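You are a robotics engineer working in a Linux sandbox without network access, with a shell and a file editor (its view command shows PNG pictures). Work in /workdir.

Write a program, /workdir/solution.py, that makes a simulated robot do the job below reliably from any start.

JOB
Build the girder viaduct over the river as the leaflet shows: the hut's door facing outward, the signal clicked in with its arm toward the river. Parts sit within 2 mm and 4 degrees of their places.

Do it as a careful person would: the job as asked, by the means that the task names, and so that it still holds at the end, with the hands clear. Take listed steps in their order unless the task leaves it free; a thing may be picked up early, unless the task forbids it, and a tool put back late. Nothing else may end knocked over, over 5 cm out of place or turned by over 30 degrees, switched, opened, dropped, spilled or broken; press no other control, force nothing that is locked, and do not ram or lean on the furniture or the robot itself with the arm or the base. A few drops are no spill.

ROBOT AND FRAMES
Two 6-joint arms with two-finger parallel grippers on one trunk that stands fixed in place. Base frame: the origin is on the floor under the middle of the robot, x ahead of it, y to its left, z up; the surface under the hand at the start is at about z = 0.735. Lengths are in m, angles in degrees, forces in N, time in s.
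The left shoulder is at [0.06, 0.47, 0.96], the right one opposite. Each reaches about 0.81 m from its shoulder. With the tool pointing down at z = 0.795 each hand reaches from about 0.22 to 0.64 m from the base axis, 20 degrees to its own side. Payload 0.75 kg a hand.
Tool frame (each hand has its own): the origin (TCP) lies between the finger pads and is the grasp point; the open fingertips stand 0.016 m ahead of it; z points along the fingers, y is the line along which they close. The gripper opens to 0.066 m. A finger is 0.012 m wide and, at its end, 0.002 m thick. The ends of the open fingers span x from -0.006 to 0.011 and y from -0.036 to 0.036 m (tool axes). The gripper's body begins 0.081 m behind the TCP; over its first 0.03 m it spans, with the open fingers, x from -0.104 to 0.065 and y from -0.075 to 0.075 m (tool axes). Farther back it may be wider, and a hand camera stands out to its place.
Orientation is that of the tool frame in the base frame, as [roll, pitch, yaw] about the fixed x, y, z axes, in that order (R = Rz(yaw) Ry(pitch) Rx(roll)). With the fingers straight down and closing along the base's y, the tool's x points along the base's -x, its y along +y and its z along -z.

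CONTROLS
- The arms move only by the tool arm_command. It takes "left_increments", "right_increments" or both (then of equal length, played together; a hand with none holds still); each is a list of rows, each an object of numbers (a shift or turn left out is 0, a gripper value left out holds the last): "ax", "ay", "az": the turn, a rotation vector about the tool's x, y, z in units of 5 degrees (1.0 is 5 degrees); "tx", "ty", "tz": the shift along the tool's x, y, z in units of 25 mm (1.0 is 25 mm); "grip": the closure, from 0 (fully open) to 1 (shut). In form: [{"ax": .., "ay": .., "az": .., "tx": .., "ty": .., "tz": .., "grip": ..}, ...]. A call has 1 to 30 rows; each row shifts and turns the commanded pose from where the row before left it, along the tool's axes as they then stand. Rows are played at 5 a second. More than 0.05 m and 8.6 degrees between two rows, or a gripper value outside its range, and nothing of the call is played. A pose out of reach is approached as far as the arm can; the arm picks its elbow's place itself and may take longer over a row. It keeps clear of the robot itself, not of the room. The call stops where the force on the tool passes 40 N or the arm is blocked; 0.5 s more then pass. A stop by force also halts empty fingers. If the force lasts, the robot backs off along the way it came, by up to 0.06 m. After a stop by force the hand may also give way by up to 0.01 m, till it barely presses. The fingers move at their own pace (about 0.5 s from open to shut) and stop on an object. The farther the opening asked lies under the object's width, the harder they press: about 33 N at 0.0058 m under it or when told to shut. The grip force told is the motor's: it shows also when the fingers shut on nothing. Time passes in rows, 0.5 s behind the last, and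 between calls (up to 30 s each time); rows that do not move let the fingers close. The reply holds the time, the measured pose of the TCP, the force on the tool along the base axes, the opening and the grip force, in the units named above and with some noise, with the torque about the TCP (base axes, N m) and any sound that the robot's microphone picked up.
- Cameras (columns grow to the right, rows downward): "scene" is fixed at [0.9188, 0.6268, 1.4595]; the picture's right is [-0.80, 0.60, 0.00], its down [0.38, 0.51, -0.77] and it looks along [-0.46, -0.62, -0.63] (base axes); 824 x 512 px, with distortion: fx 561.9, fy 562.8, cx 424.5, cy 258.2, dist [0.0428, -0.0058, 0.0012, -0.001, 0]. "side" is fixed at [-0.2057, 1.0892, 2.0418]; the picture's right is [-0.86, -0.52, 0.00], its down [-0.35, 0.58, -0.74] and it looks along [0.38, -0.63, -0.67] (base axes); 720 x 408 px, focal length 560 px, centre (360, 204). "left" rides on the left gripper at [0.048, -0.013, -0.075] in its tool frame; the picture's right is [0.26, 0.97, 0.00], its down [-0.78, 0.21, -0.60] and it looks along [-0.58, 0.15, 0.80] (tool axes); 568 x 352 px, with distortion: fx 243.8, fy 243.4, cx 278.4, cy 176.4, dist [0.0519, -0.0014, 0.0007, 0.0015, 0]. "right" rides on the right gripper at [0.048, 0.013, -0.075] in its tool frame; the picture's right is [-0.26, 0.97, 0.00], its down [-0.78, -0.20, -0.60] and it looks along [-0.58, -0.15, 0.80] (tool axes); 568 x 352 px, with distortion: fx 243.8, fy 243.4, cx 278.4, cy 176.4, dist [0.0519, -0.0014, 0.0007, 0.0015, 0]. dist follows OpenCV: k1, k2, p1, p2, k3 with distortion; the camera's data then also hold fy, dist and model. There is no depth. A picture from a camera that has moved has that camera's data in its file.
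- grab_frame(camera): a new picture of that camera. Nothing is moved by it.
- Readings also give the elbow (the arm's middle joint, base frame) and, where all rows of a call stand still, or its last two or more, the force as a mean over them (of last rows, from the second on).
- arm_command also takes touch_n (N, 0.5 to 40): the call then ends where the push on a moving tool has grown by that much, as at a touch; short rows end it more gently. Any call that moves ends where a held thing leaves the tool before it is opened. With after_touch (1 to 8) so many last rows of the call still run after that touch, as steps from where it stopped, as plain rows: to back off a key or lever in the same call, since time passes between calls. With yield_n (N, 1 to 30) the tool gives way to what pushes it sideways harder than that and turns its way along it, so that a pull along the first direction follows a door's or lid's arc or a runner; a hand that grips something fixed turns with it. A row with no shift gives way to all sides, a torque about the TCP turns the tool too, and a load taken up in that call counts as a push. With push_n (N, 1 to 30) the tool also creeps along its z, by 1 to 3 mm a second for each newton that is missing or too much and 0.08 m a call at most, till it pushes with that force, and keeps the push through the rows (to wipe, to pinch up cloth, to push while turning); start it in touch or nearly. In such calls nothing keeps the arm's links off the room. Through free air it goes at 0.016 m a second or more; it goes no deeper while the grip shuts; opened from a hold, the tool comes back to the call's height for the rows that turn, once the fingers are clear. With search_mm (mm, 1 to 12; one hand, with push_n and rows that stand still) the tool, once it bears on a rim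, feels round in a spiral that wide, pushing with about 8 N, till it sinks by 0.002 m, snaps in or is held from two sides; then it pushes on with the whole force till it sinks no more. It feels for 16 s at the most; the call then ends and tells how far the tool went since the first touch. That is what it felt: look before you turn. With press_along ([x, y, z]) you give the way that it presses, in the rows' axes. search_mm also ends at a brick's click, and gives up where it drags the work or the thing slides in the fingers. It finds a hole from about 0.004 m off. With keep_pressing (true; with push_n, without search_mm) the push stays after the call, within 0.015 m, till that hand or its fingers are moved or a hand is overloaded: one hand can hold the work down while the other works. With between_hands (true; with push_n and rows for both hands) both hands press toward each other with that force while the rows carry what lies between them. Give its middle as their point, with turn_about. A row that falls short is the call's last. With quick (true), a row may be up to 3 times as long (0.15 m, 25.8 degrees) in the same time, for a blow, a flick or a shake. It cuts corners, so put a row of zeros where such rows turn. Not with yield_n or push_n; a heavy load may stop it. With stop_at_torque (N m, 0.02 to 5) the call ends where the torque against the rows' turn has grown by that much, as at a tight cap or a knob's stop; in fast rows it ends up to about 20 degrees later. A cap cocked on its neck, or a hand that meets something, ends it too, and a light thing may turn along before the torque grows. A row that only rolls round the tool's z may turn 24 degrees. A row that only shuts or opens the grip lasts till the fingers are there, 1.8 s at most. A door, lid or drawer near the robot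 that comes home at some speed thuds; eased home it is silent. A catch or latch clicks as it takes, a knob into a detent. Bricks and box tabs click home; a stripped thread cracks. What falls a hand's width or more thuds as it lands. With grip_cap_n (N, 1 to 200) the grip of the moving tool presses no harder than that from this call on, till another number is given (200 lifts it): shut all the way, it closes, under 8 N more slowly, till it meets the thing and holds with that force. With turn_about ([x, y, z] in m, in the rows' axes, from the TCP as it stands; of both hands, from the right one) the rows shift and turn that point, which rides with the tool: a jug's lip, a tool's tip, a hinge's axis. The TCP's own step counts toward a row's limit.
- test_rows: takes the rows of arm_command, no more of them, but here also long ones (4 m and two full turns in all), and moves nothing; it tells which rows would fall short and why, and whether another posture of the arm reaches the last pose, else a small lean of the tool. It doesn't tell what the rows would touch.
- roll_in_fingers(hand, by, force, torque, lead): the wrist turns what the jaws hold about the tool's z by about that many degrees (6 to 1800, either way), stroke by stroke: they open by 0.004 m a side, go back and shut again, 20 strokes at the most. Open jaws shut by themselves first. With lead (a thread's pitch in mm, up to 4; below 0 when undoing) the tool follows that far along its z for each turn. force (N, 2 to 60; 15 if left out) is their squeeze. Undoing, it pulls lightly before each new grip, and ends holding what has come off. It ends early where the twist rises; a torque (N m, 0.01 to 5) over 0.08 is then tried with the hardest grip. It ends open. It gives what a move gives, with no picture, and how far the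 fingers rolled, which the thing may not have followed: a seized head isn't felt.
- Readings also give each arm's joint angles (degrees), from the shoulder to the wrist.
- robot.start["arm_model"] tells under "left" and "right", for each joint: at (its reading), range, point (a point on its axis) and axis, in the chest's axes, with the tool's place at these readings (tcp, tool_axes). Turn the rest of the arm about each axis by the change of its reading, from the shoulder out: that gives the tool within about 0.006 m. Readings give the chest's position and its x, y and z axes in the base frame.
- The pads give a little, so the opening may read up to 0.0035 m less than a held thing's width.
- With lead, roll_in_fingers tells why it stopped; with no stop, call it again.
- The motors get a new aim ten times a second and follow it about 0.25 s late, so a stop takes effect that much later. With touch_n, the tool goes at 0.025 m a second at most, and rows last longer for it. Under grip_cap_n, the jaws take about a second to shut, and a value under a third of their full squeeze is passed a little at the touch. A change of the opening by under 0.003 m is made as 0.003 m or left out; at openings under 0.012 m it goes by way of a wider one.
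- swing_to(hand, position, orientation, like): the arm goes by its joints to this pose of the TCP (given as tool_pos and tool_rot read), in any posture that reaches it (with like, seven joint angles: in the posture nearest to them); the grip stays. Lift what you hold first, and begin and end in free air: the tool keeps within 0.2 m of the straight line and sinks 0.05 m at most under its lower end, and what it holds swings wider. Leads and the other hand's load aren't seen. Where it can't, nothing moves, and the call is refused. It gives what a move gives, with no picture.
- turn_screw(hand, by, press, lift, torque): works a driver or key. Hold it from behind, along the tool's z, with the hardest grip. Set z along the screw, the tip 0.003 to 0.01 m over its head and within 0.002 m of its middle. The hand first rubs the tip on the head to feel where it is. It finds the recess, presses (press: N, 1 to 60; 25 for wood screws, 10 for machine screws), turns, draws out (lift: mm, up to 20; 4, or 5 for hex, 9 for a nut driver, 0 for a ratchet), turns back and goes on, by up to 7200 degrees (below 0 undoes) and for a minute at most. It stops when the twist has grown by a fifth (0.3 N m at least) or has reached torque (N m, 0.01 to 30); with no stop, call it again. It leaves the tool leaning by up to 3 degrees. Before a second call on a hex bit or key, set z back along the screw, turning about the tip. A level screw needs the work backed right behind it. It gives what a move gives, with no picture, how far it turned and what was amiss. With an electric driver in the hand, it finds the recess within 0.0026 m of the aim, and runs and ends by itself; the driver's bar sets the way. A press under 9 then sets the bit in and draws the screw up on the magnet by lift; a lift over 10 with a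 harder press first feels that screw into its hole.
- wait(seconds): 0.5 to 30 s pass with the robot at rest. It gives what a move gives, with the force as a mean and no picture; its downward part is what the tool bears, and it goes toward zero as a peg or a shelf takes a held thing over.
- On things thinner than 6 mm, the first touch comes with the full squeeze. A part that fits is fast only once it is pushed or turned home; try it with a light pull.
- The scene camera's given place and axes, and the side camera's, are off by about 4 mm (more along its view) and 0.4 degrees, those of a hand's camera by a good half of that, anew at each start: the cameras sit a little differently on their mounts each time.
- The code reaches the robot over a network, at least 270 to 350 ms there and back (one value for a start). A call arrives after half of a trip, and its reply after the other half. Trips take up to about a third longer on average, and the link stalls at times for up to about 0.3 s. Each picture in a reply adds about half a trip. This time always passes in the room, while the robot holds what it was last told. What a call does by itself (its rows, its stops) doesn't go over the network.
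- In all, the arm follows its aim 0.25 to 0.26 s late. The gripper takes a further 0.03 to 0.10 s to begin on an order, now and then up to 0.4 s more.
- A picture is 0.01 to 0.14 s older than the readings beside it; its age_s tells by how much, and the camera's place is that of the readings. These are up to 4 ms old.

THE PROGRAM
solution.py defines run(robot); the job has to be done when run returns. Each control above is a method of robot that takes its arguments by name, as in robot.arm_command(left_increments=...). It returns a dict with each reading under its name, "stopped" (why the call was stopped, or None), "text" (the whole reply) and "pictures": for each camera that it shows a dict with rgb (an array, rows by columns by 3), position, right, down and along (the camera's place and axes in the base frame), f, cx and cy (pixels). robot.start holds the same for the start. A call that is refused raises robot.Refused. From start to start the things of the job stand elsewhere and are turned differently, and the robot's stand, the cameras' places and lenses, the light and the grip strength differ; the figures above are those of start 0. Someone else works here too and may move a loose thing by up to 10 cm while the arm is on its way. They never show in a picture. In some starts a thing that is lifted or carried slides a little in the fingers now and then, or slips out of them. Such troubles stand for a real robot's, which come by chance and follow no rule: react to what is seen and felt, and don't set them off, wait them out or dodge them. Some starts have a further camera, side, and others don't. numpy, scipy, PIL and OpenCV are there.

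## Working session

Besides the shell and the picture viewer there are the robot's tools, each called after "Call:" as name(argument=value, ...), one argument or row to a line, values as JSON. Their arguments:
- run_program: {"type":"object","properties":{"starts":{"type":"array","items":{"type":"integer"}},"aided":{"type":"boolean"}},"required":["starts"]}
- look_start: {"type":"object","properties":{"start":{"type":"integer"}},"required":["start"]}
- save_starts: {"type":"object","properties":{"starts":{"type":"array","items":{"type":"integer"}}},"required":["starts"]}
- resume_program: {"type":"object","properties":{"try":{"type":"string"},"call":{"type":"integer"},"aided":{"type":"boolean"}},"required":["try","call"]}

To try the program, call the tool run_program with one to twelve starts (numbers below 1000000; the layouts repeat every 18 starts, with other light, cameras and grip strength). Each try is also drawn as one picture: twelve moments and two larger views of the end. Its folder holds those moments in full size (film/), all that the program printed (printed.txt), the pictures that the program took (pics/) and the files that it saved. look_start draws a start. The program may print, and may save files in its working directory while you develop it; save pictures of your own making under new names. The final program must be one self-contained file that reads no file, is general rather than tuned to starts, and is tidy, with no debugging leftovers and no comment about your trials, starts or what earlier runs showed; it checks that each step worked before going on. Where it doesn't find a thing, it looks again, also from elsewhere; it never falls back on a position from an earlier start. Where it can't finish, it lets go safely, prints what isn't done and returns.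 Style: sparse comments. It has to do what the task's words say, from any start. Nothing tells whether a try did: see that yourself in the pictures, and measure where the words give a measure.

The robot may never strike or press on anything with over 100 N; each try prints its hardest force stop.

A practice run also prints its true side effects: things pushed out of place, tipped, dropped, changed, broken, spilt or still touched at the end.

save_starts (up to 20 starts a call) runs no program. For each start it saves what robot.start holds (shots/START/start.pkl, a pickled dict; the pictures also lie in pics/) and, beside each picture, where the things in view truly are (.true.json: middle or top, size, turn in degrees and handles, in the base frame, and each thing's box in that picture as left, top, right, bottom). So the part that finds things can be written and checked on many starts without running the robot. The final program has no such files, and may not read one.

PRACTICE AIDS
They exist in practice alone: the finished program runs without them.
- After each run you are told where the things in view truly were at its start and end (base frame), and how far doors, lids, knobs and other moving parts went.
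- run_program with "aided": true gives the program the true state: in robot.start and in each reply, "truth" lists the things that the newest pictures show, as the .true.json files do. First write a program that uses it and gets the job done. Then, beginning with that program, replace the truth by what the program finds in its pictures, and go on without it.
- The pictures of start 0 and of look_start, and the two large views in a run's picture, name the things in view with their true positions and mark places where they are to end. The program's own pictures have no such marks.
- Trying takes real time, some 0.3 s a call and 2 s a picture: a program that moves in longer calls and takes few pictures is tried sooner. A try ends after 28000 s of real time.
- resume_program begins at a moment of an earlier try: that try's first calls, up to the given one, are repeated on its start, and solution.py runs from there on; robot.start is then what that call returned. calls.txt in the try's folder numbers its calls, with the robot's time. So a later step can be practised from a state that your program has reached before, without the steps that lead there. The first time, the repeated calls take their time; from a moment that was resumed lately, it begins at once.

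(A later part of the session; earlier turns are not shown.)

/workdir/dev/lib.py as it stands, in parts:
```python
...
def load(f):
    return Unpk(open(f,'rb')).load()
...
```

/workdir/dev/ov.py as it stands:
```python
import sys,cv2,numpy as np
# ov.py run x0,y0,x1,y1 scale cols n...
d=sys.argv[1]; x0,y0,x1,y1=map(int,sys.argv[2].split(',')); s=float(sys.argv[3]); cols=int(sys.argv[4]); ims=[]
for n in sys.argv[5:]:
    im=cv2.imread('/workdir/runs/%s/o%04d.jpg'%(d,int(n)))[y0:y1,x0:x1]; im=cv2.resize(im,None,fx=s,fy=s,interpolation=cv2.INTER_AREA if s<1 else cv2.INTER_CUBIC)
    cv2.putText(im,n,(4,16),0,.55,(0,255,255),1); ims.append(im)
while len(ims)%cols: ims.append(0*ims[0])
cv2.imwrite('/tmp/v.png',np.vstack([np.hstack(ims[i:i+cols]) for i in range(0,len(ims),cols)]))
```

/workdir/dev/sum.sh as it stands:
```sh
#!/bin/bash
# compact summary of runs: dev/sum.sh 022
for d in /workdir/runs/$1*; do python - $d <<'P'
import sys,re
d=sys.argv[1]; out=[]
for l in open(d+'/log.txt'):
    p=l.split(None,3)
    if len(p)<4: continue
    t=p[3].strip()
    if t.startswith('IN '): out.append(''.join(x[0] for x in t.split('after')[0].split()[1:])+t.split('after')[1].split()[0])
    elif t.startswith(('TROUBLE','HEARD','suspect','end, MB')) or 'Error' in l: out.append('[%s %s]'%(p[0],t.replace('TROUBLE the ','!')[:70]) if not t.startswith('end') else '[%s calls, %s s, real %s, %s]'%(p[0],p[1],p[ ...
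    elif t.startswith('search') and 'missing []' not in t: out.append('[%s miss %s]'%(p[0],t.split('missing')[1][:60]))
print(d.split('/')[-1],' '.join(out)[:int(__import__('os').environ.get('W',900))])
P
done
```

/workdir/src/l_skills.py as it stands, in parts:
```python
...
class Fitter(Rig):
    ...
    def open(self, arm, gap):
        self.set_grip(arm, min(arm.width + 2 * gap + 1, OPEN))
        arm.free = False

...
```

Call:
run_program(
  starts=[54,55,58,59,60,61,63,65,66],
)

```text
start 54: the program ran to its end; ended at 2102 s after 918 calls; force stops 0; side effects: none; picture: runs/035_start54/film.png
truly, at the start (base frame, m): tall pier middle [0.505, 0.389, 0.748], turned -85.0 degrees; low pier middle [0.608, 0.317, 0.772], turned 1.0 degrees; abutment middle [0.635, -0.29, 0.78], turned 90.0 degrees; abutment middle [0.572, -0.402, 0.78], turned 165.0 degrees; long girder middle [0.445, -0.05, 0.757], turned -90.0 degrees; short girder middle [0.402, 0.051, 0.757], turned -76.0 degrees; short girder middle [0.419, -0.155, 0.757], turned -84.0 degrees; long girder middle [0.493, -0.05, 0.757], turned -90.0 degrees; short girder middle [0.502, 0.238, 0.757], turned 71.0 degrees; short girder middle [0.721, -0.335, 0.757], turned -67.0 degrees; long track deck middle [0.442, 0.243, 0.75], turned -90.0 degrees; short track deck middle [0.472, -0.328, 0.75], turned -90.0 degrees; short track deck middle [0.444, -0.412, 0.75], turned -179.0 degrees; brick hut middle [0.726, 0.212, 0.765], turned -17.0 degrees; semaphore signal middle [0.54, 0.198, 0.798], turned -90.0 degrees; river scene middle [0.605, -0.05, 0.766], turned -90.0 degrees
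truly, at the end (base frame, m): tall pier middle [0.604, 0.012, 0.784], turned 90.0 degrees; low pier middle [0.604, -0.112, 0.792], turned -90.0 degrees; abutment middle [0.604, -0.209, 0.81], turned -90.0 degrees; abutment middle [0.605, 0.108, 0.81], turned 90.0 degrees; long girder middle [0.59, -0.05, 0.827], turned -90.0 degrees; short girder middle [0.59, 0.057, 0.827], turned -90.0 degrees; short girder middle [0.618, -0.157, 0.827], turned 90.0 degrees; long girder middle [0.618, -0.05, 0.827], turned -90.0 degrees; short girder middle [0.618, 0.057, 0.827], turned 90.0 degrees; short girder middle [0.59, -0.158, 0.827], turned 90.0 degrees; long track deck middle [0.604, -0.05, 0.84], turned -90.0 degrees; short track deck middle [0.604, 0.057, 0.84], turned 90.0 degrees; short track deck middle [0.603, -0.158, 0.84], turned 90.0 degrees; brick hut middle [0.558, 0.108, 0.795], turned -90.0 degrees; semaphore signal middle [0.557, -0.201, 0.828], turned -90.0 degrees; green club t-shirt middle [0.533, -0.58, 0.765], its own corners (two of the hem, then the upper outer ends) [[0.456, -0.559, 0.737], [0.522, -0.609, 0.74], [0.521, -0.666, 0.736], [0.478, -0.491, 0.736]], the middle of its top edge [0.632, -0.605, 0.744], 18% lying open
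The viaduct is built.

start 55: the program ran to its end; ended at 1618 s after 703 calls; force stops 0; side effects: none; picture: runs/035_start55/film.png
truly, at the start (base frame, m): tall pier middle [0.574, 0.295, 0.78], turned -69.0 degrees; low pier middle [0.385, 0.419, 0.748], turned -87.0 degrees; abutment middle [0.535, -0.24, 0.78], turned 90.0 degrees; abutment middle [0.406, -0.392, 0.778], turned -146.0 degrees; long girder middle [0.345, 0.0, 0.757], turned -90.0 degrees; short girder middle [0.345, 0.14, 0.757], turned -90.0 degrees; short girder middle [0.309, -0.134, 0.757], turned -76.0 degrees; long girder middle [0.393, 0.0, 0.757], turned -90.0 degrees; short girder middle [0.393, 0.14, 0.757], turned -90.0 degrees; short girder middle [0.629, -0.254, 0.757], turned -29.0 degrees; long track deck middle [0.355, 0.28, 0.75], turned -90.0 degrees; short track deck middle [0.339, -0.366, 0.75], turned 92.0 degrees; short track deck middle [0.459, -0.245, 0.75], turned 101.0 degrees; brick hut middle [0.488, 0.223, 0.765], turned -18.0 degrees; semaphore signal middle [0.44, 0.248, 0.798], turned -90.0 degrees; river scene middle [0.505, 0.0, 0.766], turned -90.0 degrees
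truly, at the end (base frame, m): tall pier middle [0.505, 0.062, 0.784], turned -90.0 degrees; low pier middle [0.505, -0.063, 0.792], turned 90.0 degrees; abutment middle [0.505, -0.159, 0.81], turned -90.0 degrees; abutment middle [0.504, 0.158, 0.81], turned 90.0 degrees; long girder middle [0.519, 0.0, 0.827], turned -90.0 degrees; short girder middle [0.491, 0.107, 0.827], turned -90.0 degrees; short girder middle [0.491, -0.107, 0.827], turned -90.0 degrees; long girder middle [0.491, 0.0, 0.827], turned -90.0 degrees; short girder middle [0.519, 0.107, 0.827], turned 91.0 degrees; short girder middle [0.519, -0.107, 0.827], turned 90.0 degrees; long track deck middle [0.505, 0.0, 0.84], turned -89.0 degrees; short track deck middle [0.504, 0.107, 0.84], turned -90.0 degrees; short track deck middle [0.504, -0.107, 0.84], turned 90.0 degrees; brick hut middle [0.458, 0.158, 0.795], turned -90.0 degrees; semaphore signal middle [0.457, -0.151, 0.828], turned -90.0 degrees; green club t-shirt middle [0.434, -0.53, 0.765], its own corners (two of the hem, then the upper outer ends) [[0.356, -0.509, 0.737], [0.422, -0.559, 0.74], [0.421, -0.616, 0.736], [0.378, -0.441, 0.736]], the middle of its top edge [0.532, -0.555, 0.744], 18% lying open
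The viaduct is built.

start 58: the program ran to its end; ended at 1543 s after 691 calls; force stops 0; side effects: none; picture: runs/035_start58/film.png
truly, at the start (base frame, m): tall pier middle [0.383, 0.276, 0.78], turned 172.0 degrees; low pier middle [0.45, 0.343, 0.772], turned 87.0 degrees; abutment middle [0.535, -0.19, 0.78], turned 90.0 degrees; abutment middle [0.613, -0.326, 0.78], turned -30.0 degrees; long girder middle [0.345, 0.05, 0.757], turned -90.0 degrees; short girder middle [0.345, 0.19, 0.757], turned -90.0 degrees; short girder middle [0.373, -0.096, 0.757], turned -86.0 degrees; long girder middle [0.422, 0.113, 0.757], turned 92.0 degrees; short girder middle [0.307, 0.162, 0.757], turned -110.0 degrees; short girder middle [0.419, -0.083, 0.757], turned -84.0 degrees; long track deck middle [0.467, 0.422, 0.75], turned -171.0 degrees; short track deck middle [0.539, -0.31, 0.75], turned 103.0 degrees; short track deck middle [0.435, -0.225, 0.75], turned -90.0 degrees; brick hut middle [0.572, 0.425, 0.765], turned -78.0 degrees; semaphore signal middle [0.44, 0.298, 0.798], turned -90.0 degrees; river scene middle [0.505, 0.05, 0.766], turned -90.0 degrees
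truly, at the end (base frame, m): tall pier middle [0.505, 0.111, 0.784], turned 90.0 degrees; low pier middle [0.504, -0.013, 0.792], turned 90.0 degrees; abutment middle [0.504, -0.109, 0.81], turned -90.0 degrees; abutment middle [0.505, 0.207, 0.81], turned 90.0 degrees; long girder middle [0.491, 0.049, 0.827], turned -90.0 degrees; short girder middle [0.519, 0.157, 0.827], turned 90.0 degrees; short girder middle [0.518, -0.058, 0.827], turned 90.0 degrees; long girder middle [0.518, 0.05, 0.827], turned 90.0 degrees; short girder middle [0.491, 0.156, 0.827], turned 90.0 degrees; short girder middle [0.49, -0.058, 0.827], turned 90.0 degrees; long track deck middle [0.504, 0.05, 0.84], turned -90.0 degrees; short track deck middle [0.505, 0.156, 0.84], turned -90.0 degrees; short track deck middle [0.504, -0.058, 0.84], turned 90.0 degrees; brick hut middle [0.458, 0.207, 0.795], turned -90.0 degrees; semaphore signal middle [0.457, -0.101, 0.828], turned -90.0 degrees; green club t-shirt middle [0.433, -0.48, 0.765], its own corners (two of the hem, then the upper outer ends) [[0.356, -0.459, 0.737], [0.422, -0.509, 0.74], [0.421, -0.566, 0.736], [0.378, -0.391, 0.736]], the middle of its top edge [0.532, -0.505, 0.744], 18% lying open
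Trying again: the short deck is not where it was
The viaduct is built.

start 59: the program ran to its end; ended at 2469 s after 1144 calls; force stops 0; side effects: none; picture: runs/035_start59/film.png
truly, at the start (base frame, m): tall pier middle [0.568, 0.375, 0.78], turned -89.0 degrees; low pier middle [0.56, 0.429, 0.772], turned -79.0 degrees; abutment middle [0.535, -0.19, 0.78], turned 90.0 degrees; abutment middle [0.357, -0.321, 0.78], turned -40.0 degrees; long girder middle [0.307, 0.245, 0.757], turned 89.0 degrees; short girder middle [0.481, 0.376, 0.757], turned -95.0 degrees; short girder middle [0.305, -0.106, 0.757], turned 85.0 degrees; long girder middle [0.393, 0.05, 0.757], turned -90.0 degrees; short girder middle [0.526, 0.3, 0.757], turned 87.0 degrees; short girder middle [0.419, -0.026, 0.757], turned 87.0 degrees; long track deck middle [0.351, 0.419, 0.75], turned 107.0 degrees; short track deck middle [0.387, -0.203, 0.75], turned 5.0 degrees; short track deck middle [0.579, -0.327, 0.75], turned -9.0 degrees; brick hut middle [0.599, 0.318, 0.765], turned -137.0 degrees; semaphore signal middle [0.44, 0.298, 0.798], turned -90.0 degrees; river scene middle [0.505, 0.05, 0.766], turned -90.0 degrees
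truly, at the end (base frame, m): tall pier middle [0.504, 0.111, 0.784], turned 90.0 degrees; low pier middle [0.505, -0.013, 0.792], turned -90.0 degrees; abutment middle [0.505, -0.109, 0.81], turned -90.0 degrees; abutment middle [0.505, 0.207, 0.81], turned 90.0 degrees; long girder middle [0.519, 0.049, 0.827], turned -90.0 degrees; short girder middle [0.518, 0.156, 0.827], turned -90.0 degrees; short girder middle [0.519, -0.057, 0.827], turned -90.0 degrees; long girder middle [0.49, 0.049, 0.827], turned -90.0 degrees; short girder middle [0.49, 0.156, 0.827], turned 90.0 degrees; short girder middle [0.491, -0.058, 0.827], turned 90.0 degrees; long track deck middle [0.504, 0.05, 0.84], turned 90.0 degrees; short track deck middle [0.505, -0.057, 0.84], turned -90.0 degrees; short track deck middle [0.504, 0.157, 0.84], turned 90.0 degrees; brick hut middle [0.458, 0.207, 0.795], turned -90.0 degrees; semaphore signal middle [0.458, -0.101, 0.828], turned -90.0 degrees; green club t-shirt middle [0.434, -0.48, 0.765], its own corners (two of the hem, then the upper outer ends) [[0.356, -0.459, 0.737], [0.422, -0.509, 0.74], [0.421, -0.566, 0.736], [0.378, -0.391, 0.736]], the middle of its top edge [0.532, -0.505, 0.744], 18% lying open
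Trying again: the long girder has turned in the fingers
Trying again: the long girder has turned in the fingers
Trying again: the long girder does not go in
The viaduct is built.

start 60: the program ran to its end; ended at 1530 s after 705 calls; force stops 0; side effects: none; picture: runs/035_start60/film.png
truly, at the start (base frame, m): tall pier middle [0.504, 0.418, 0.78], turned 147.0 degrees; low pier middle [0.524, 0.516, 0.748], turned 101.0 degrees; abutment middle [0.554, -0.137, 0.78], turned -45.0 degrees; abutment middle [0.538, -0.295, 0.777], turned -165.0 degrees; long girder middle [0.345, 0.1, 0.757], turned -90.0 degrees; short girder middle [0.311, 0.238, 0.757], turned -107.0 degrees; short girder middle [0.345, -0.04, 0.757], turned -90.0 degrees; long girder middle [0.393, 0.1, 0.757], turned -90.0 degrees; short girder middle [0.392, 0.335, 0.757], turned -93.0 degrees; short girder middle [0.393, -0.04, 0.757], turned -90.0 degrees; long track deck middle [0.375, 0.473, 0.75], turned -79.0 degrees; short track deck middle [0.328, -0.16, 0.75], turned -124.0 degrees; short track deck middle [0.435, -0.175, 0.75], turned -90.0 degrees; brick hut middle [0.448, 0.457, 0.765], turned 92.0 degrees; semaphore signal middle [0.44, 0.348, 0.798], turned -90.0 degrees; river scene middle [0.505, 0.1, 0.766], turned -90.0 degrees
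truly, at the end (base frame, m): tall pier middle [0.505, 0.162, 0.784], turned 90.0 degrees; low pier middle [0.504, 0.038, 0.792], turned -90.0 degrees; abutment middle [0.504, -0.058, 0.81], turned -90.0 degrees; abutment middle [0.505, 0.259, 0.81], turned 90.0 degrees; long girder middle [0.519, 0.1, 0.827], turned 90.0 degrees; short girder middle [0.491, 0.208, 0.827], turned 90.0 degrees; short girder middle [0.49, -0.007, 0.827], turned -90.0 degrees; long girder middle [0.491, 0.1, 0.827], turned 90.0 degrees; short girder middle [0.519, 0.208, 0.827], turned 90.0 degrees; short girder middle [0.518, -0.007, 0.827], turned -90.0 degrees; long track deck middle [0.505, 0.1, 0.84], turned -90.0 degrees; short track deck middle [0.505, 0.208, 0.84], turned 90.0 degrees; short track deck middle [0.504, -0.007, 0.84], turned -90.0 degrees; brick hut middle [0.458, 0.258, 0.795], turned -89.0 degrees; semaphore signal middle [0.457, -0.05, 0.828], turned -90.0 degrees; green club t-shirt middle [0.433, -0.43, 0.765], its own corners (two of the hem, then the upper outer ends) [[0.356, -0.409, 0.737], [0.422, -0.459, 0.74], [0.421, -0.516, 0.736], [0.378, -0.341, 0.736]], the middle of its top edge [0.532, -0.455, 0.744], 18% lying open
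The viaduct is built.

start 61: the program ran to its end; ended at 1670 s after 723 calls; force stops 0; side effects: none; picture: runs/035_start61/film.png
truly, at the start (base frame, m): tall pier middle [0.591, 0.372, 0.78], turned 89.0 degrees; low pier middle [0.499, 0.374, 0.772], turned -51.0 degrees; abutment middle [0.535, -0.24, 0.78], turned 90.0 degrees; abutment middle [0.613, -0.44, 0.754], turned 102.0 degrees; long girder middle [0.345, 0.0, 0.757], turned -90.0 degrees; short girder middle [0.345, 0.14, 0.757], turned -90.0 degrees; short girder middle [0.308, -0.127, 0.757], turned -107.0 degrees; long girder middle [0.305, 0.09, 0.757], turned -76.0 degrees; short girder middle [0.393, 0.14, 0.757], turned -90.0 degrees; short girder middle [0.43, -0.225, 0.757], turned 32.0 degrees; long track deck middle [0.332, 0.311, 0.75], turned 107.0 degrees; short track deck middle [0.327, -0.345, 0.75], turned 112.0 degrees; short track deck middle [0.436, -0.355, 0.75], turned -144.0 degrees; brick hut middle [0.438, 0.353, 0.765], turned 79.0 degrees; semaphore signal middle [0.44, 0.248, 0.798], turned -90.0 degrees; river scene middle [0.505, 0.0, 0.766], turned -90.0 degrees
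truly, at the end (base frame, m): tall pier middle [0.504, 0.061, 0.784], turned 90.0 degrees; low pier middle [0.504, -0.063, 0.792], turned -90.0 degrees; abutment middle [0.505, 0.157, 0.81], turned 90.0 degrees; abutment middle [0.504, -0.159, 0.81], turned -90.0 degrees; long girder middle [0.49, -0.001, 0.827], turned -90.0 degrees; short girder middle [0.518, 0.106, 0.827], turned 90.0 degrees; short girder middle [0.49, -0.108, 0.827], turned -90.0 degrees; long girder middle [0.518, -0.001, 0.827], turned -90.0 degrees; short girder middle [0.49, 0.106, 0.827], turned 90.0 degrees; short girder middle [0.518, -0.108, 0.827], turned 90.0 degrees; long track deck middle [0.504, -0.001, 0.84], turned 90.0 degrees; short track deck middle [0.504, -0.108, 0.84], turned -90.0 degrees; short track deck middle [0.504, 0.106, 0.84], turned 90.0 degrees; brick hut middle [0.458, 0.157, 0.795], turned -90.0 degrees; semaphore signal middle [0.457, -0.151, 0.828], turned -90.0 degrees; green club t-shirt middle [0.434, -0.53, 0.765], its own corners (two of the hem, then the upper outer ends) [[0.356, -0.509, 0.737], [0.422, -0.559, 0.74], [0.421, -0.616, 0.736], [0.378, -0.441, 0.736]], the middle of its top edge [0.532, -0.555, 0.744], 18% lying open
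Trying again: the abutment slipped out of the right hand
The viaduct is built.

start 63: the program ran to its end; ended at 1794 s after 784 calls; force stops 0; side effects: none; picture: runs/035_start63/film.png
truly, at the start (base frame, m): tall pier middle [0.67, 0.353, 0.78], turned -46.0 degrees; low pier middle [0.599, 0.28, 0.772], turned 5.0 degrees; abutment middle [0.585, -0.24, 0.78], turned 90.0 degrees; abutment middle [0.662, -0.314, 0.78], turned 25.0 degrees; long girder middle [0.418, 0.12, 0.757], turned 88.0 degrees; short girder middle [0.395, 0.14, 0.757], turned -90.0 degrees; short girder middle [0.367, -0.216, 0.757], turned -86.0 degrees; long girder middle [0.36, 0.092, 0.757], turned 82.0 degrees; short girder middle [0.523, 0.357, 0.757], turned -19.0 degrees; short girder middle [0.443, -0.14, 0.757], turned -90.0 degrees; long track deck middle [0.405, 0.28, 0.75], turned -90.0 degrees; short track deck middle [0.41, -0.313, 0.75], turned 16.0 degrees; short track deck middle [0.538, -0.327, 0.75], turned -160.0 degrees; brick hut middle [0.395, 0.378, 0.765], turned 108.0 degrees; semaphore signal middle [0.49, 0.248, 0.798], turned -90.0 degrees; river scene middle [0.555, 0.0, 0.766], turned -90.0 degrees
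truly, at the end (base frame, m): tall pier middle [0.555, 0.062, 0.784], turned -90.0 degrees; low pier middle [0.554, -0.063, 0.792], turned -90.0 degrees; abutment middle [0.555, 0.158, 0.81], turned 90.0 degrees; abutment middle [0.554, -0.159, 0.81], turned -90.0 degrees; long girder middle [0.54, -0.001, 0.827], turned 90.0 degrees; short girder middle [0.54, 0.107, 0.827], turned 90.0 degrees; short girder middle [0.568, -0.108, 0.827], turned 90.0 degrees; long girder middle [0.568, -0.001, 0.827], turned 90.0 degrees; short girder middle [0.568, 0.107, 0.827], turned 90.0 degrees; short girder middle [0.54, -0.108, 0.827], turned 90.0 degrees; long track deck middle [0.554, 0.0, 0.84], turned 90.0 degrees; short track deck middle [0.554, 0.107, 0.84], turned -90.0 degrees; short track deck middle [0.554, -0.108, 0.84], turned 90.0 degrees; brick hut middle [0.508, 0.158, 0.795], turned -90.0 degrees; semaphore signal middle [0.507, -0.151, 0.828], turned -90.0 degrees; green club t-shirt middle [0.483, -0.53, 0.765], its own corners (two of the hem, then the upper outer ends) [[0.406, -0.509, 0.737], [0.472, -0.559, 0.74], [0.471, -0.616, 0.736], [0.428, -0.441, 0.736]], the middle of its top edge [0.582, -0.555, 0.744], 18% lying open
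Trying again: the right arm stopped: stopped in row 9 (right hand): the held thing left the tool; the commanded pose is now the measured one
Trying again: the abutment is not where it was
The viaduct is built.

start 65: the program ran to its end; ended at 2225 s after 948 calls; force stops 0; side effects: none; picture: runs/035_start65/film.png
truly, at the start (base frame, m): tall pier middle [0.535, 0.461, 0.78], turned 166.0 degrees; low pier middle [0.676, 0.528, 0.772], turned 149.0 degrees; abutment middle [0.717, -0.166, 0.78], turned 14.0 degrees; abutment middle [0.634, -0.093, 0.78], turned 97.0 degrees; long girder middle [0.445, 0.15, 0.757], turned -90.0 degrees; short girder middle [0.445, 0.29, 0.757], turned -90.0 degrees; short girder middle [0.41, 0.047, 0.757], turned -108.0 degrees; long girder middle [0.493, 0.15, 0.757], turned -90.0 degrees; short girder middle [0.41, 0.511, 0.757], turned -96.0 degrees; short girder middle [0.508, -0.048, 0.757], turned 73.0 degrees; long track deck middle [0.455, 0.43, 0.75], turned -90.0 degrees; short track deck middle [0.45, -0.125, 0.75], turned -90.0 degrees; short track deck middle [0.529, -0.212, 0.75], turned -84.0 degrees; brick hut middle [0.518, 0.573, 0.751], turned -80.0 degrees; semaphore signal middle [0.54, 0.398, 0.798], turned -90.0 degrees; river scene middle [0.605, 0.15, 0.766], turned -90.0 degrees
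truly, at the end (base frame, m): tall pier middle [0.605, 0.212, 0.784], turned -90.0 degrees; low pier middle [0.605, 0.088, 0.792], turned 90.0 degrees; abutment middle [0.605, 0.309, 0.81], turned 90.0 degrees; abutment middle [0.605, -0.008, 0.81], turned -90.0 degrees; long girder middle [0.591, 0.15, 0.827], turned -90.0 degrees; short girder middle [0.591, 0.258, 0.827], turned 90.0 degrees; short girder middle [0.619, 0.043, 0.827], turned -90.0 degrees; long girder middle [0.619, 0.15, 0.827], turned -90.0 degrees; short girder middle [0.619, 0.257, 0.827], turned -90.0 degrees; short girder middle [0.591, 0.043, 0.827], turned 90.0 degrees; long track deck middle [0.605, 0.151, 0.84], turned -90.0 degrees; short track deck middle [0.605, 0.257, 0.84], turned 90.0 degrees; short track deck middle [0.605, 0.043, 0.84], turned -90.0 degrees; brick hut middle [0.558, 0.308, 0.795], turned -90.0 degrees; semaphore signal middle [0.559, 0.0, 0.828], turned -90.0 degrees; green club t-shirt middle [0.533, -0.38, 0.765], its own corners (two of the hem, then the upper outer ends) [[0.456, -0.359, 0.737], [0.522, -0.409, 0.74], [0.521, -0.466, 0.736], [0.478, -0.291, 0.736]], the middle of its top edge [0.632, -0.405, 0.744], 18% lying open
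Trying again: it is not clear how the hut lies in the hand
The viaduct is built.

start 66: the program ran to its end; ended at 1930 s after 853 calls; force stops 0; side effects: none; picture: runs/035_start66/film.png
truly, at the start (base frame, m): tall pier middle [0.362, 0.467, 0.78], turned -170.0 degrees; low pier middle [0.365, 0.345, 0.772], turned 24.0 degrees; abutment middle [0.585, -0.14, 0.78], turned 90.0 degrees; abutment middle [0.647, -0.247, 0.78], turned -13.0 degrees; long girder middle [0.395, 0.1, 0.757], turned -90.0 degrees; short girder middle [0.438, 0.435, 0.757], turned 157.0 degrees; short girder middle [0.4, -0.116, 0.757], turned -27.0 degrees; long girder middle [0.363, 0.19, 0.757], turned -80.0 degrees; short girder middle [0.443, 0.24, 0.757], turned -90.0 degrees; short girder middle [0.368, -0.014, 0.757], turned 81.0 degrees; long track deck middle [0.58, 0.493, 0.747], turned -180.0 degrees; short track deck middle [0.384, -0.181, 0.75], turned -7.0 degrees; short track deck middle [0.423, -0.262, 0.75], turned 5.0 degrees; brick hut middle [0.671, 0.367, 0.765], turned -75.0 degrees; semaphore signal middle [0.49, 0.348, 0.798], turned -90.0 degrees; green club t-shirt middle [0.483, -0.43, 0.765], its own corners (two of the hem, then the upper outer ends) [[0.406, -0.409, 0.737], [0.472, -0.459, 0.74], [0.471, -0.516, 0.736], [0.428, -0.341, 0.736]], the middle of its top edge [0.582, -0.455, 0.744], 18% lying open
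truly, at the end (base frame, m): tall pier middle [0.554, 0.161, 0.784], turned -90.0 degrees; low pier middle [0.554, 0.037, 0.792], turned -90.0 degrees; abutment middle [0.554, -0.059, 0.81], turned -90.0 degrees; abutment middle [0.554, 0.258, 0.81], turned 90.0 degrees; long girder middle [0.54, 0.099, 0.827], turned -90.0 degrees; short girder middle [0.568, 0.207, 0.827], turned 90.0 degrees; short girder middle [0.568, -0.008, 0.827], turned 90.0 degrees; long girder middle [0.568, 0.099, 0.827], turned 90.0 degrees; short girder middle [0.54, 0.207, 0.827], turned 90.0 degrees; short girder middle [0.54, -0.008, 0.827], turned 90.0 degrees; long track deck middle [0.554, 0.1, 0.84], turned 90.0 degrees; short track deck middle [0.554, 0.207, 0.84], turned 90.0 degrees; short track deck middle [0.554, -0.008, 0.84], turned 90.0 degrees; brick hut middle [0.508, 0.258, 0.795], turned -90.0 degrees; semaphore signal middle [0.507, -0.051, 0.828], turned -91.0 degrees; green club t-shirt middle [0.483, -0.43, 0.765], its own corners (two of the hem, then the upper outer ends) [[0.406, -0.409, 0.737], [0.472, -0.459, 0.74], [0.471, -0.516, 0.736], [0.428, -0.341, 0.736]], the middle of its top edge [0.582, -0.455, 0.744], 18% lying open
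The viaduct is built.
```

```bash
cd /workdir && cp -r src /tmp/src_035 && W=420 dev/sum.sh 035 2>&1 | cut -c1-520; grep -n "TROUBLE" runs/035_start{59,63,65}/log.txt | cut -c1-170
```

```text
035_start54 [59 miss  ['tall pier', 'long girder'] [('long girder', 0.69)]] tp4 lp1 a2 a1 lg4 lg3 sg1 sg3 sg1 sg1 ld1 sd3 sd1 h1 [892 HEARD snap] s1 [918 calls, 2102 s, real 2573, MB 456 cpu 242.]
035_start55 [54 miss  ['low pier', 'abutment', 'signal'] [('signal', 0.7), ('low ] tp1 lp1 a2 a1 lg3 lg2 sg1 sg1 sg1 sg1 ld1 sd1 [516 suspect short girder 8 1] sd1 h1 [679 HEARD snap] s1 [703 calls, 1618 s, real 2060, MB 442 cpu 156.]
035_start58 [55 miss  ['short girder', 'short girder', 'hut', 'signal'] [('signal] tp1 lp1 a1 a2 lg1 lg1 sg1 sg1 sg1 sg1 ld1 sd2 [508 !short deck is not where it was] sd1 h1 [663 HEARD snap] s3 [691 calls, 1543 s, real 1673, MB 558 cpu 146.]
035_start59 [55 miss  ['low pier', 'short girder'] []] tp2 lp2 a1 a1 lg3 [420 !long girder has turned in the fingers] [436 !long girder has turned in the fingers] [575 !long girder does not go in] [624 suspect long girder 4 0] [639 suspect low pier 1 4] [652 suspect tall pier 0 0] [685 suspect abutment 2 1] lp1 lg1 lg1 sg1 sg1 sg1 sg1 ld1 sd1 sd1 h1 [1117 HEARD snap] s1 [1144 calls, 2469 s, real 2704, MB 455 cpu 212.]
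035_start60 [55 miss  ['low pier', 'abutment', 'long girder', 'signal'] [('long g] [55 miss  ['signal'] [('signal', 0.62)]] tp1 lp2 a1 a1 lg3 lg2 sg3 sg1 sg1 sg1 ld1 sd1 sd1 h1 [685 HEARD snap] s1 [705 calls, 1529 s, real 2000, MB 509 cpu 147.]
035_start61 [54 miss  ['abutment'] []] tp1 lp1 [122 !abutment slipped out of the right hand] a1 a2 lg2 [272 suspect hut None 2] [279 suspect abutment 2 0] lg3 sg1 sg1 sg1 [445 suspect long girder 5 1] sg1 ld1 sd1 [570 suspect long deck 10 0] sd1 h1 [697 HEARD snap] s1 [723 calls, 1670 s, real 1978, MB 463 cpu 169.]
035_start63 tp1 lp1 a1 [187 !right arm stopped: stopped in row 9 (right hand): the held thing left] [191 !abutment is not where it was] a4 lg4 lg1 sg1 sg1 sg1 sg1 ld1 sd1 sd1 h1 [758 HEARD snap] s1 [784 calls, 1794 s, real 2074, MB 456 cpu 156.]
035_start65 [56 miss  ['hut', 'signal'] [('signal', 0.68)]] tp1 lp1 a1 a1 lg5 lg2 sg1 sg1 sg1 sg2 ld1 sd1 sd1 [815 TROUBLE it is not clear how the hut lies in the hand] h1 [910 HEARD snap] s2 [915 suspect short deck 12 0] [948 calls, 2225 s, real 2463, MB 444 cpu 239.]
035_start66 [56 miss  ['abutment', 'short girder', 'hut', 'signal'] [('abutment',] [56 miss  ['signal'] [('signal', 0.6)]] tp1 lp1 a1 a1 lg6 lg3 [415 suspect long girder 4 0] sg3 sg1 sg1 sg2 ld1 sd1 sd1 h2 [814 HEARD snap] s1 [841 suspect short deck 11 0] [853 calls, 1930 s, real 2446, MB 530 cpu 185.]
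runs/035_start59/log.txt:333: 420   895 1057 TROUBLE the long girder has turned in the fingers
runs/035_start59/log.txt:348: 436   929 1107 TROUBLE the long girder has turned in the fingers
runs/035_start59/log.txt:478: 575  1164 1393 TROUBLE the long girder does not go in
runs/035_start63/log.txt:97: 187   486  705 TROUBLE the right arm stopped: stopped in row 9 (right hand): the held thing left the tool; the commanded pose is now the meas
runs/035_start63/log.txt:100: 191   499  716 TROUBLE the abutment is not where it was
runs/035_start65/log.txt:477: 815  1883 2116 TROUBLE it is not clear how the hut lies in the hand
```

```bash
cd /workdir && sed -n '262,560p' runs/035_start59/log.txt | grep -v "   side" | awk '!/^ *[0-9]+ +[0-9]+ +[0-9]+ +(14.5|11.5|8.5) /' | cut -c1-150 | cut -c1-5,17- | head -150
```

```text
 356    top -2.7 -1.2 17.7 -0.0 0.2 -0.7
 357    top -0.6 -2.4 21.9 -0.2 -0.2 0.0
 361        6 -0.5 -0.6 5.8 -0.5 -0.2 -0.0
 362        2.5 -0.3 -0.7 4.7 -0.6 -0.3 -0.0
 364 look left 0.81 long girder 0.77 moved 1.6 0.0 -1.5 -0.1 6.1 -0.1 
 366    rethought low pier 1 0.43 0.76 -6.5 0.5 2.7 -0.1 8.5 0.6
 366 look right 0.76 long girder 0.69 moved -0.3 -0.1 0.4 0.4 -0.5 0.2 
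 366    proud 12.42 0.0 -2.0 5.9 -6.2 -0.7 0.1
 369 look left 0.78 long girder 0.78 moved 0.2 -0.0 -0.4 -0.1 0.3 -0.2 
 371    rethought low pier 1 0.45 0.76 -6.6 0.6 2.6 -0.0 8.5 0.7
 371 look right 0.76 long girder 0.69 moved -0.2 -0.1 0.3 0.3 -0.5 0.1 
 371    top 0.3 -2.7 17.5 0.4 -0.5 0.1
 375        6 1.3 0.7 8.5 -0.1 -0.8 0.1
 376        2.5 1.2 1.5 3.9 -0.2 -0.9 0.5
 378    rethought long girder 4 0.4 0.68 -0.3 -0.3 2.0 -0.6 3.9 -0.3
 378 look left 0.81 long girder 0.79 moved -0.2 0.2 -1.4 -1.0 3.1 -0.4 [('long girder', 0.4)]
 380    rethought low pier 1 0.47 0.78 -6.6 0.7 2.6 -0.1 8.4 0.7
 380    rethought long girder None 0.62 0.69 -0.7 -0.3 -1.2 2.2 -3.3 -0.6
 380 look right 0.77 long girder 0.69 moved -1.3 -0.4 -0.3 2.8 -4.1 -0.4 
 380    proud 6.33 1.3 3.3 5.4 0.8 -2.7 1.3
 383 look left 0.8 long girder 0.78 moved 0.2 0.4 0.4 -2.5 5.1 0.4 
 385    rethought low pier 1 0.44 0.76 -6.7 0.8 2.7 0.0 8.7 0.5
 385    rethought long girder None 0.52 0.7 4.6 -0.1 -0.7 0.9 -2.6 0.7
 385 look right 0.76 long girder 0.7 moved 4.0 -0.1 0.1 1.3 -3.2 0.7 
 385    top -1.3 -6.8 16.4 -2.0 1.3 -1.1
 386    top -0.2 -2.2 20.2 0.2 -0.4 -0.0
 391 look left 0.77 long girder 0.78 moved -1.2 -0.2 0.1 -0.7 -0.4 -0.2 
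 393    rethought low pier 1 0.44 0.78 -6.8 0.7 2.8 0.1 8.6 0.5
 393 look right 0.75 long girder 0.67 moved -0.1 0.1 0.2 -0.0 -0.0 0.1 
 393    top -0.3 -1.8 21.3 0.3 0.5 0.1
 397 look left 0.78 long girder 0.79 moved -0.1 -0.1 -0.6 -0.0 0.9 -0.2 
 399    rethought low pier 1 0.45 0.78 -6.8 0.7 2.8 -0.2 8.6 -0.1
 399 look right 0.75 long girder 0.67 moved -0.4 -0.2 0.6 0.6 -0.7 0.1 
 399    top 0.9 -1.5 20.2 0.1 -0.7 0.4
 400    top -1.2 -3.0 19.0 -0.2 0.0 -0.0
 404        6 -0.6 -1.1 10.4 -0.9 -0.4 -0.3
 407 look left 0.79 long girder 0.8 moved 0.2 0.4 -0.4 -1.2 1.4 0.1 
 409    rethought low pier 1 0.46 0.78 -6.8 0.6 2.9 -0.2 8.8 0.5
 409 look right 0.76 long girder 0.7 moved -0.5 -0.0 0.7 0.4 -0.6 0.2 
 409    top -1.0 -2.7 18.9 -1.2 0.6 -0.3
 410    top -1.4 -2.4 19.1 -0.0 -0.0 0.0
 414        6 0.7 2.2 4.4 -0.2 -0.2 0.4
 415        2.5 0.8 2.2 4.5 -0.2 -0.2 0.4
 417 look left 0.8 long girder 0.79 moved -0.3 -0.1 -1.1 -0.1 2.4 -0.6 
 419    rethought low pier 1 0.45 0.77 -6.8 0.7 2.8 -0.3 8.6 1.2
 419 look right 0.75 long girder 0.67 moved -0.7 -0.3 0.9 1.2 -0.9 0.2 
 419    proud 7.37 1.1 2.6 5.3 -1.9 -1.5 0.7
 420 TROUBLE the long girder has turned in the fingers
 420 PLAN [5] long girder  l w7 c[11, 0, 14] > lean 8 tilt 7 lee 14 elb 44 gap 7 cost 19.6
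 425 look left 0.78 long girder 0.76 moved 0.3 -0.0 -0.4 -0.2 0.6 -0.2 
 426    top -2.9 -2.0 24.4 0.0 -0.6 -0.6
 427    top -2.2 -1.0 19.2 -0.1 0.0 0.2
 431        6 0.2 -0.3 6.6 -0.4 -0.2 0.1
 432        2.5 0.4 -0.2 5.3 -0.4 -0.4 0.1
 435 look left 0.77 long girder 0.77 moved 2.0 0.2 -2.2 -0.8 7.7 0.1 
 435    top -4.0 -2.3 18.8 -7.5 1.0 -0.8
 436 TROUBLE the long girder has turned in the fingers
 436 PLAN [5] long girder  l w7 c[12, 0, 13] > lean 4 tilt 10 lee 13 elb 42 gap 7 cost 19.9
 440 look left 0.72 long girder 0.76 moved 0.3 0.1 -0.4 -0.5 0.2 0.0 
 441    top 1.5 5.3 17.5 0.6 -0.0 0.5
 442    top 1.1 1.5 18.5 -0.0 -0.1 0.0
 446        6 1.6 -0.2 6.1 -0.3 -0.6 0.3
 447        2.5 2.2 -0.2 6.1 -0.5 -0.8 0.5
 450 look left 0.73 long girder 0.76 moved -0.1 0.0 -0.8 -0.1 -0.3 0.4 
 450    top 0.7 1.5 19.9 -0.4 -0.4 -0.6
 451    top 2.3 2.8 20.6 -0.2 0.2 0.0
 455        6 0.3 0.5 8.3 -0.5 -0.1 0.3
 456        2.5 1.3 -0.2 6.5 -0.7 -0.2 0.4
 462 look left 0.74 long girder 0.76 moved 0.0 -0.1 -0.4 -0.0 0.3 -0.1 
 464 look right 0.77 long girder 0.69 moved -0.4 -0.1 0.9 0.5 -0.3 0.1 
 464    top 0.9 2.8 21.0 -0.4 0.3 0.1
 468        6 0.7 0.6 6.3 -0.6 -0.0 0.5
 469        2.5 1.2 0.1 6.3 -0.7 -0.1 0.7
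 472 look left 0.74 long girder 0.76 moved 1.0 0.2 -0.3 -0.4 1.8 -0.3 
 474 look right 0.76 long girder 0.67 moved -0.3 -0.0 0.4 0.2 -0.7 -0.1 
 474    top 2.0 3.3 22.7 0.4 -0.5 0.5
 475    top -2.7 -5.2 20.6 -0.4 -0.1 -0.3
 476    top -2.7 -0.3 15.3 0.4 0.5 0.1
 480        6 0.2 -1.3 9.4 -0.3 -0.0 -0.1
 481        2.5 0.5 -1.3 7.6 -0.6 -0.2 0.4
 484 look left 0.74 long girder 0.77 moved -1.2 0.1 0.1 -0.3 -2.8 -0.3 
 486 look right 0.77 long girder 0.64 moved -0.9 0.1 1.2 0.1 -1.4 -0.2 
 486    top -2.3 -2.0 13.3 -3.9 0.3 0.5
 487    top -1.0 -3.2 18.4 -0.1 0.0 -0.0
 491        6 -0.7 -1.2 10.2 -0.7 -0.5 -0.2
 494 look left 0.73 long girder 0.75 moved 0.2 0.0 -0.1 -0.2 0.7 0.3 
 496 look right 0.76 long girder 0.67 moved -0.5 -0.1 0.5 0.5 -0.9 -0.3 
 496    top -0.8 -3.8 18.6 -0.3 0.4 -0.2
 500        6 -0.4 -0.1 10.0 -0.8 -0.1 -0.1
 503 look left 0.69 long girder 0.75 moved 0.7 0.1 0.1 -0.4 -0.0 0.4 
 505 look right 0.76 long girder 0.69 moved -0.3 -0.0 0.3 0.2 -0.6 -0.2 
 505    top -0.7 -2.8 17.1 -0.5 -0.5 -0.2
 509        6 0.2 -0.3 10.0 -0.9 -0.8 -0.1
 512 look left 0.71 long girder 0.75 moved 0.3 0.1 -0.4 -0.4 0.4 0.2 
 514 look right 0.76 long girder 0.67 moved -0.2 -0.1 -0.0 0.5 -0.4 -0.3 
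 514    top -1.5 -3.5 17.6 -0.1 0.1 -0.2
 518        6 0.3 -0.4 10.5 -0.6 -0.4 -0.0
 521 look left 0.72 long girder 0.76 moved -0.1 -0.1 -0.8 -0.3 1.7 0.1 
 523 look right 0.76 long girder 0.65 moved -0.6 -0.1 0.8 0.6 -1.1 -0.3 
 523    top -1.3 -4.9 17.2 0.3 0.3 0.1
 527        6 -0.2 -1.1 10.2 -0.3 -0.2 0.1
 530 look left 0.68 long girder 0.76 moved 0.4 0.3 -0.0 -1.0 0.1 0.4 
 532 look right 0.77 long girder 0.63 moved -0.3 0.1 0.1 -0.0 -0.7 -0.2 
 532    top -0.8 -3.0 16.3 -0.8 -1.0 -0.2
 533    top -0.9 -2.8 20.0 0.3 -0.3 -0.0
 537        6 -0.0 0.4 10.6 -0.3 -0.8 0.2
 540 look left 0.73 long girder 0.74 moved 0.3 0.1 -0.1 -0.4 0.6 0.3 
 542 look right 0.77 long girder 0.68 moved -0.2 -0.2 0.2 0.7 -0.8 -0.3 
 542    top -1.5 -3.0 21.4 -0.3 0.2 -0.1
 546        6 0.9 -0.6 10.3 -0.8 -0.3 -0.0
 549 look left 0.73 long girder 0.74 moved 0.4 0.1 -0.2 -0.5 0.6 0.3 
 551 look right 0.76 long girder 0.66 moved -0.3 -0.2 0.2 0.7 -0.6 -0.3 
 551    top -1.4 -1.8 19.8 -0.0 0.3 -0.2
 555        6 0.8 0.1 10.4 -0.5 -0.3 0.1
 558 look left 0.73 long girder 0.76 moved 0.2 0.1 -0.5 -0.5 1.0 0.2 
 560 look right 0.76 long girder 0.63 moved -0.3 -0.2 0.2 0.6 -0.7 -0.3 
 560    top -1.9 -1.5 21.1 0.3 0.0 0.2
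 564        6 -0.7 -1.9 10.7 -0.5 -0.6 0.0
 567 look left 0.73 long girder 0.75 moved 0.4 -0.0 0.4 -0.4 -0.5 0.2 
 569 look right 0.77 long girder 0.69 moved -0.8 -0.1 0.9 0.8 -1.2 -0.3 
 569    top -1.3 -2.3 20.0 -1.5 0.3 -0.0
 570    top -2.5 -2.9 18.6 0.2 0.0 0.1
 574        6 -0.2 -1.3 10.5 -0.3 -0.5 0.0
 575 TROUBLE the long girder does not go in
 575 PLAN [5] long girder aside l w7 c[10, 0, 14] > r w20 c[-24, 0, 10] > lean 0 tilt 0 lee 20 elb 124 gap 7 cost 13.4
 580 look left 0 long girder 0.75 moved 0.5 0.0 -0.4 -0.4 0.7 0.3 
 584    rethought low pier 1 0.47 0.78 -4.3 -0.3 2.1 -0.1 8.1 0.2
 584 look right 0.73 long girder 0.67 moved 2.5 -0.4 0.2 0.4 -2.3 -0.6 
 589 shut 18.8 20.0 [ 0.7 -0.   0.3] 36.0
 595    rethought low pier 1 0.39 0.79 -3.1 -0.5 2.4 -0.4 7.2 0.1
 595 look right 0.72 long girder 0.58 moved 0.2 -0.3 0.0 0.6 -1.6 -0.1 [('low pier', 0.39)]
 595 PLAN [5] long girder aside r w19 c[-24, -1, 10] > l w8 c[12, 0, 11] > lean 0 tilt 0 lee 20 elb 70 gap 7 cost 12.2
 598    rethought low pier 1 0.37 0.74 -3.4 -0.0 2.2 -0.5 7.2 1.0
 598 look right 0.66 long girder 0.6 moved 0.1 0.1 -0.4 0.2 0.3 0.2 [('low pier', 0.37)]
 602 look left 0.7 long girder 0.64 moved -0.1 -0.0 -0.3 0.5 0.2 -0.2 
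 608 shut 6.8 8.0 [0.1 0.1 0.3] 49.0
 614 look left 0.62 long girder 0.74 moved 0.4 -0.0 -0.8 -0.1 0.4 -0.4 
 614 PLAN [5] long girder aside l w7 c[11, 0, 10] > lean 0 tilt 0 lee 22 elb 73 gap 7 cost 0.7
 618 look left 0 long girder 0.77 moved 0.7 0.0 -0.1 -0.3 -0.3 0.2 
 624 look left 0.62 long girder 0.8 moved 1.6 -1.2 0.6 0.1 -0.1 0.3 
 624 suspect long girder 4 0
 628    rethought low pier 1 0.49 0.79 -3.8 -0.5 2.5 -0.4 8.2 0.8
 628 look left 0.77 long girder 0.55 moved -0.0 0.6 -0.0 -1.1 0.1 0.6 
 631    rethought low pier 1 0.49 0.77 -3.7 -0.6 2.1 -0.2 8.3 0.7
 631 look left 0.74 long girder 0.63 moved -0.2 -0.2 -0.0 -0.1 -0.1 0.2 
 631    verified long girder -2
 635    rethought low pier 1 0.41 0.8 -4.4 -0.7 2.6 0.2 8.8 0.8
 635 look left 0.72 long girder 0.76 moved 0.1 0.2 0.2 -0.4 0.7 0.4 [('low pier', 0.41)]
 639    rethought low pier 1 0.28 0.78 -4.0 0.1 2.7 0.2 8.2 1.2
 639 look left 0.69 long girder 0.59 moved 0.2 0.2 -0.2 0.1 -0.2 -0.1 [('low pier', 0.28)]
```

```bash
cd /workdir && sed -n '88,112p' runs/035_start63/log.txt | cut -c1-230; echo; sed -n '468,500p' runs/035_start65/log.txt | grep -v "   side" | cut -c1-200
```

```text
 172   447  664 IN abutment after 1 trim [-0.2  0.1  0. ]
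 176   454  671 look left 0.79 abutment 0.81 moved -0.1 -0.1 0.3 0.1 -0.2 -0.1 
 176   454  671    verified abutment 1
 176   454  671    misfit -0.1 0.1 0.3 -0.2 -0.1 -0.1
 176   454  671 dumped s3
 176   454  672 PLAN [3] abutment  r w38 c[0, 15, 30] > lean 0 tilt 0 lee 13 elb 47 gap 7 cost 6.8
 181   471  685 look right 0.81 abutment 0.8 moved 0.4 -0.1 0.7 0.6 0.1 -1.0 
 181   471  685    side [-0.2 -2.2 -0.2] runs [ 0.4  5.  -3.2 -0.  -1.8  0.3] straight [ 0.2  4.8 -2.8  0.  -2.   0.1]
 185   482  700 STOP right stopped in row 9 (right hand): the held thing left the tool; the commanded pose is now the measured one stopped in row 9 (right hand): the held thing left the tool; the commanded pose is now the measured
 187   486  705 TROUBLE the right arm stopped: stopped in row 9 (right hand): the held thing left the tool; the commanded pose is now the measured one
 187   486  706 PLAN [3] abutment  r w26 c[-6, 13, 56] > lean 0 tilt 0 lee 17 elb 50 gap 7 cost 6.5
 191   499  715 look right 0 abutment 0.46 moved -5.7 -1.9 -0.5 -0.6 -3.6 -4.6 
 191   499  716 TROUBLE the abutment is not where it was
 195   509  723 look right 0.82 [('short deck', 0.23)]
 199   521  731 look right 0.83 
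 202   529  737 look right 0 
 206   540  745 look right 0.82 
 208   542  747 look scene 0.78 
 208   542  751 search [ 659.2 -309.2  743.9] 0.7 missing [] []
 208   542  758 PLAN [3] abutment  r w52 c[0, 0, 16] > l w26 c[-6, -13, 56] > r w26 c[-6, 13, 56] > lean 0 tilt 30 lee 23 elb 86 gap 7 cost 23.6
 212   564  772 look right 0 abutment 0.82 moved -0.4 0.2 0.1 -0.7 0.1 0.1 
 212   564  772    side [ 1.6 -1.4  0.4] runs [ 0.3  3.4 -2.4 -0.1 -1.   0.3] straight [ 0.1  3.6 -2.9 -0.  -0.7  0. ]
 217   574  779 shut 51.3 52 [ 1.2 -0.1 -0.3] 36.0
 220   578  784 look right 0 abutment 0.81 moved -1.6 -0.1 0.5 0.2 -0.1 0.0 
 220   578  792 PLAN [3] abutment  r w51 c[0, 0, 15] > l w26 c[-6, -13, 56] > r w26 c[-6, 13, 56] > lean 0 tilt 30 lee 23 elb 86 gap 7 cost 23.3

 790  1804 2028 shut 30.7 30.0 [ 1.1  0.1 -1.1] 49.0
 796  1818 2044 look left 0 hut 0.55 moved -0.2 0.9 0.2 -1.5 -0.3 0.4 
 800  1832 2059 look left 0 hut 0.55 moved 0.0 0.0 -0.1 -0.1 -0.1 0.1 
 802  1836 2063 look right 0.78 hut 0.61 moved 0.0 -0.0 0.1 -0.0 0.3 -0.1 
 802  1836 2064 PLAN [13] hut  l w31 c[0, 0, 21] > lean 0 tilt 20 lee 17 elb 95 gap 7 cost 0.0
 808  1861 2089 look left 0.77 hut 0.53 moved -0.0 0.0 -0.1 -0.0 -0.2 -0.0 [('short girder', 0.36)]
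 812  1875 2107 look left 0.78 hut 0.53 moved -0.0 -0.1 -0.0 0.1 -0.1 0.0 
 814  1879 2112 look right 0.67 hut 0.52 moved -0.0 0.0 0.0 -0.0 0.0 0.0 
 815  1883 2116 TROUBLE it is not clear how the hut lies in the hand
 815  1883 2118 PLAN [13] hut aside l w31 c[0, 0, 21] > lean 0 tilt 20 lee 25 elb 81 gap 7 cost 15.7
 821  1910 2146 look left 0.75 hut 0.57 moved -0.0 -0.0 0.1 0.2 -0.0 0.0 
 827  1920 2156    rethought hut None 0.54 0.82 0.0 0.2 0.1 1.3 2.6 179.4
 827  1920 2156 look left 0.72 hut 0.82 moved -4.2 1.7 -0.2 -1.2 0.6 176.3 
 827  1920 2156 PLAN [13] hut  l w30 c[0, 0, 21] > lean 0 tilt 10 lee 17 elb 86 gap 7 cost 5.2
 830  1925 2160 look left 0.72 hut 0.78 moved -0.2 0.3 0.3 0.3 0.2 -0.2 
 835  1934 2167 shut 30.3 30 [ 1.2  0.5 -0.5] 36.0
 838  1938 2171 look left 0.72 hut 0.81 moved 0.4 -2.3 -0.8 4.2 0.1 0.1 
 838  1938 2171 PLAN [13] hut  l w30 c[1, 1, 21] > lean 0 tilt 11 lee 12 elb 87 gap 7 cost 1.1
 841  1945 2181 look left 0.76 hut 0.79 moved 0.0 0.1 0.0 -0.2 -0.1 0.0 
 842  1950 2185    top 3.9 4.4 19.8 0.6 -0.2 -0.1
 843  1951 2187        14.5 2.0 0.5 15.8 0.5 -0.3 -0.2
 844  1952 2188        11.5 0.1 -0.0 12.5 0.5 -0.3 -0.1
 845  1954 2190        8.5 -0.9 0.5 6.0 0.7 0.1 -0.2
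 846  1955 2191        6 -0.7 0.4 5.8 0.7 -0.0 -0.2
 847  1956 2193        2.5 0.1 -0.2 2.0 0.6 -0.1 -0.2
 849  1957 2196 look left 0.8 hut 0.76 moved 0.1 0.0 0.0 -0.1 0.2 0.1 
 849  1957 2196    proud 1.98 0.1 -0.1 1.8 0.6 -0.3 -0.2
 849  1957 2196 IN hut after 1 trim [-0.2  0.1  0. ]
 853  1963 2203 look left 0.75 hut 0.78 moved -0.0 0.1 0.1 -0.2 -0.0 -0.1 
 853  1963 2204    verified hut 1
```

```bash
cd /workdir && python dev/ov.py 035_start63 0,0,568,352 0.42 3 181 191 195 199 206 212 && python - <<'E'
import pickle,numpy as np
np.set_printoptions(suppress=True,precision=1,linewidth=200)
st,T=pickle.load(open('/workdir/runs/035_start63/tape.pkl','rb'))
for i in range(178,189):
    n,k,r=T[i]
    if n=='arm_command':
        rows=k.get('right_increments') or k.get('left_increments')
        print(i+1,len(rows),[x.get('grip') for x in rows if 'grip' in x],np.array(r['right_tool_pos'])*1000,r['right_width'],r['right_grip_force'],r['right_contact_force'],(r['stopped'] or '')[:60],r.get('heard'))
E
grep -n "hut" runs/035_start65/log.txt | head -12 | cut -c1-220
```

```text
179 2 [0.21212121212121215] [ 656.9 -329.6  830.7] 0.0517 0.0 [-15.2, -4.0, 1.3]  None
182 11 [] [ 659.4 -328.4  826.4] 0.0517 0.2 [-14.3, -4.2, 3.2]  None
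183 4 [] [ 664.5 -325.9  824.8] 0.0521 1.4 [-11.1, -2.6, 9.5]  None
184 7 [] [ 674.1 -321.   813.6] 0.0536 6.9 [-1.1, -0.2, 15.1]  None
185 9 [] [ 681.6 -318.3  811.8] 0.0517 0.0 [-1.0, -0.3, 1.2] stopped in row 9 (right hand): the held thing left the tool; None
186 1 [0.21212121212121215] [ 681.6 -318.2  811.9] 0.0517 0.2 [0.1, -0.4, 0.2]  None
187 11 [] [ 667.  -324.6  855.2] 0.0517 0.1 [19.4, 5.1, -4.1]  None
188 30 [0.3939393939393939] [ 666.4 -330.2  856.7] 0.0395 0.1 [-1.3, 0.2, 1.8]  None
189 17 [0.3939393939393939] [ 665.6 -331.6  854.8] 0.0395 0.1 [7.1, 1.2, 2.1]  None
16:  56   166  173 search None 0.7 missing ['hut', 'signal'] [('signal', 0.68)]
22:  64   210  220 shut 27.4 28.0 [-0.5 -0.3  0.9] 36.0
43:  94   282  293 shut 27.4 28.0 [ 0.7 -0.9  1.1] 36.0
64: 124   355  380 shut 52.2 52 [-0.2  0.6  0.1] 36.0
70: 141   404  440 shut 51.1 52.0 [-0.6 -1.3  0. ] 49.0
91: 172   480  536 shut 25.2 26 [-0.2 -0.6  0.6] 36.0
97: 190   533  612 shut 25.2 26.0 [0.8 0.7 0.2] 49.0
118: 221   602  686 shut 6.7 8 [ 0.3  0.4 -0.2] 36.0
186: 301   738  845 shut 6.7 8 [0.4 0.4 1.2] 36.0
217: 338   807  917 shut 6.7 8 [-0.6  0.2  0.2] 36.0
242: 369   859  976 shut 6.7 8 [ 0.6 -0.8  1.3] 36.0
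270: 406   942 1094 shut 6.7 8 [-0.4 -0.7  0.8] 36.0
```

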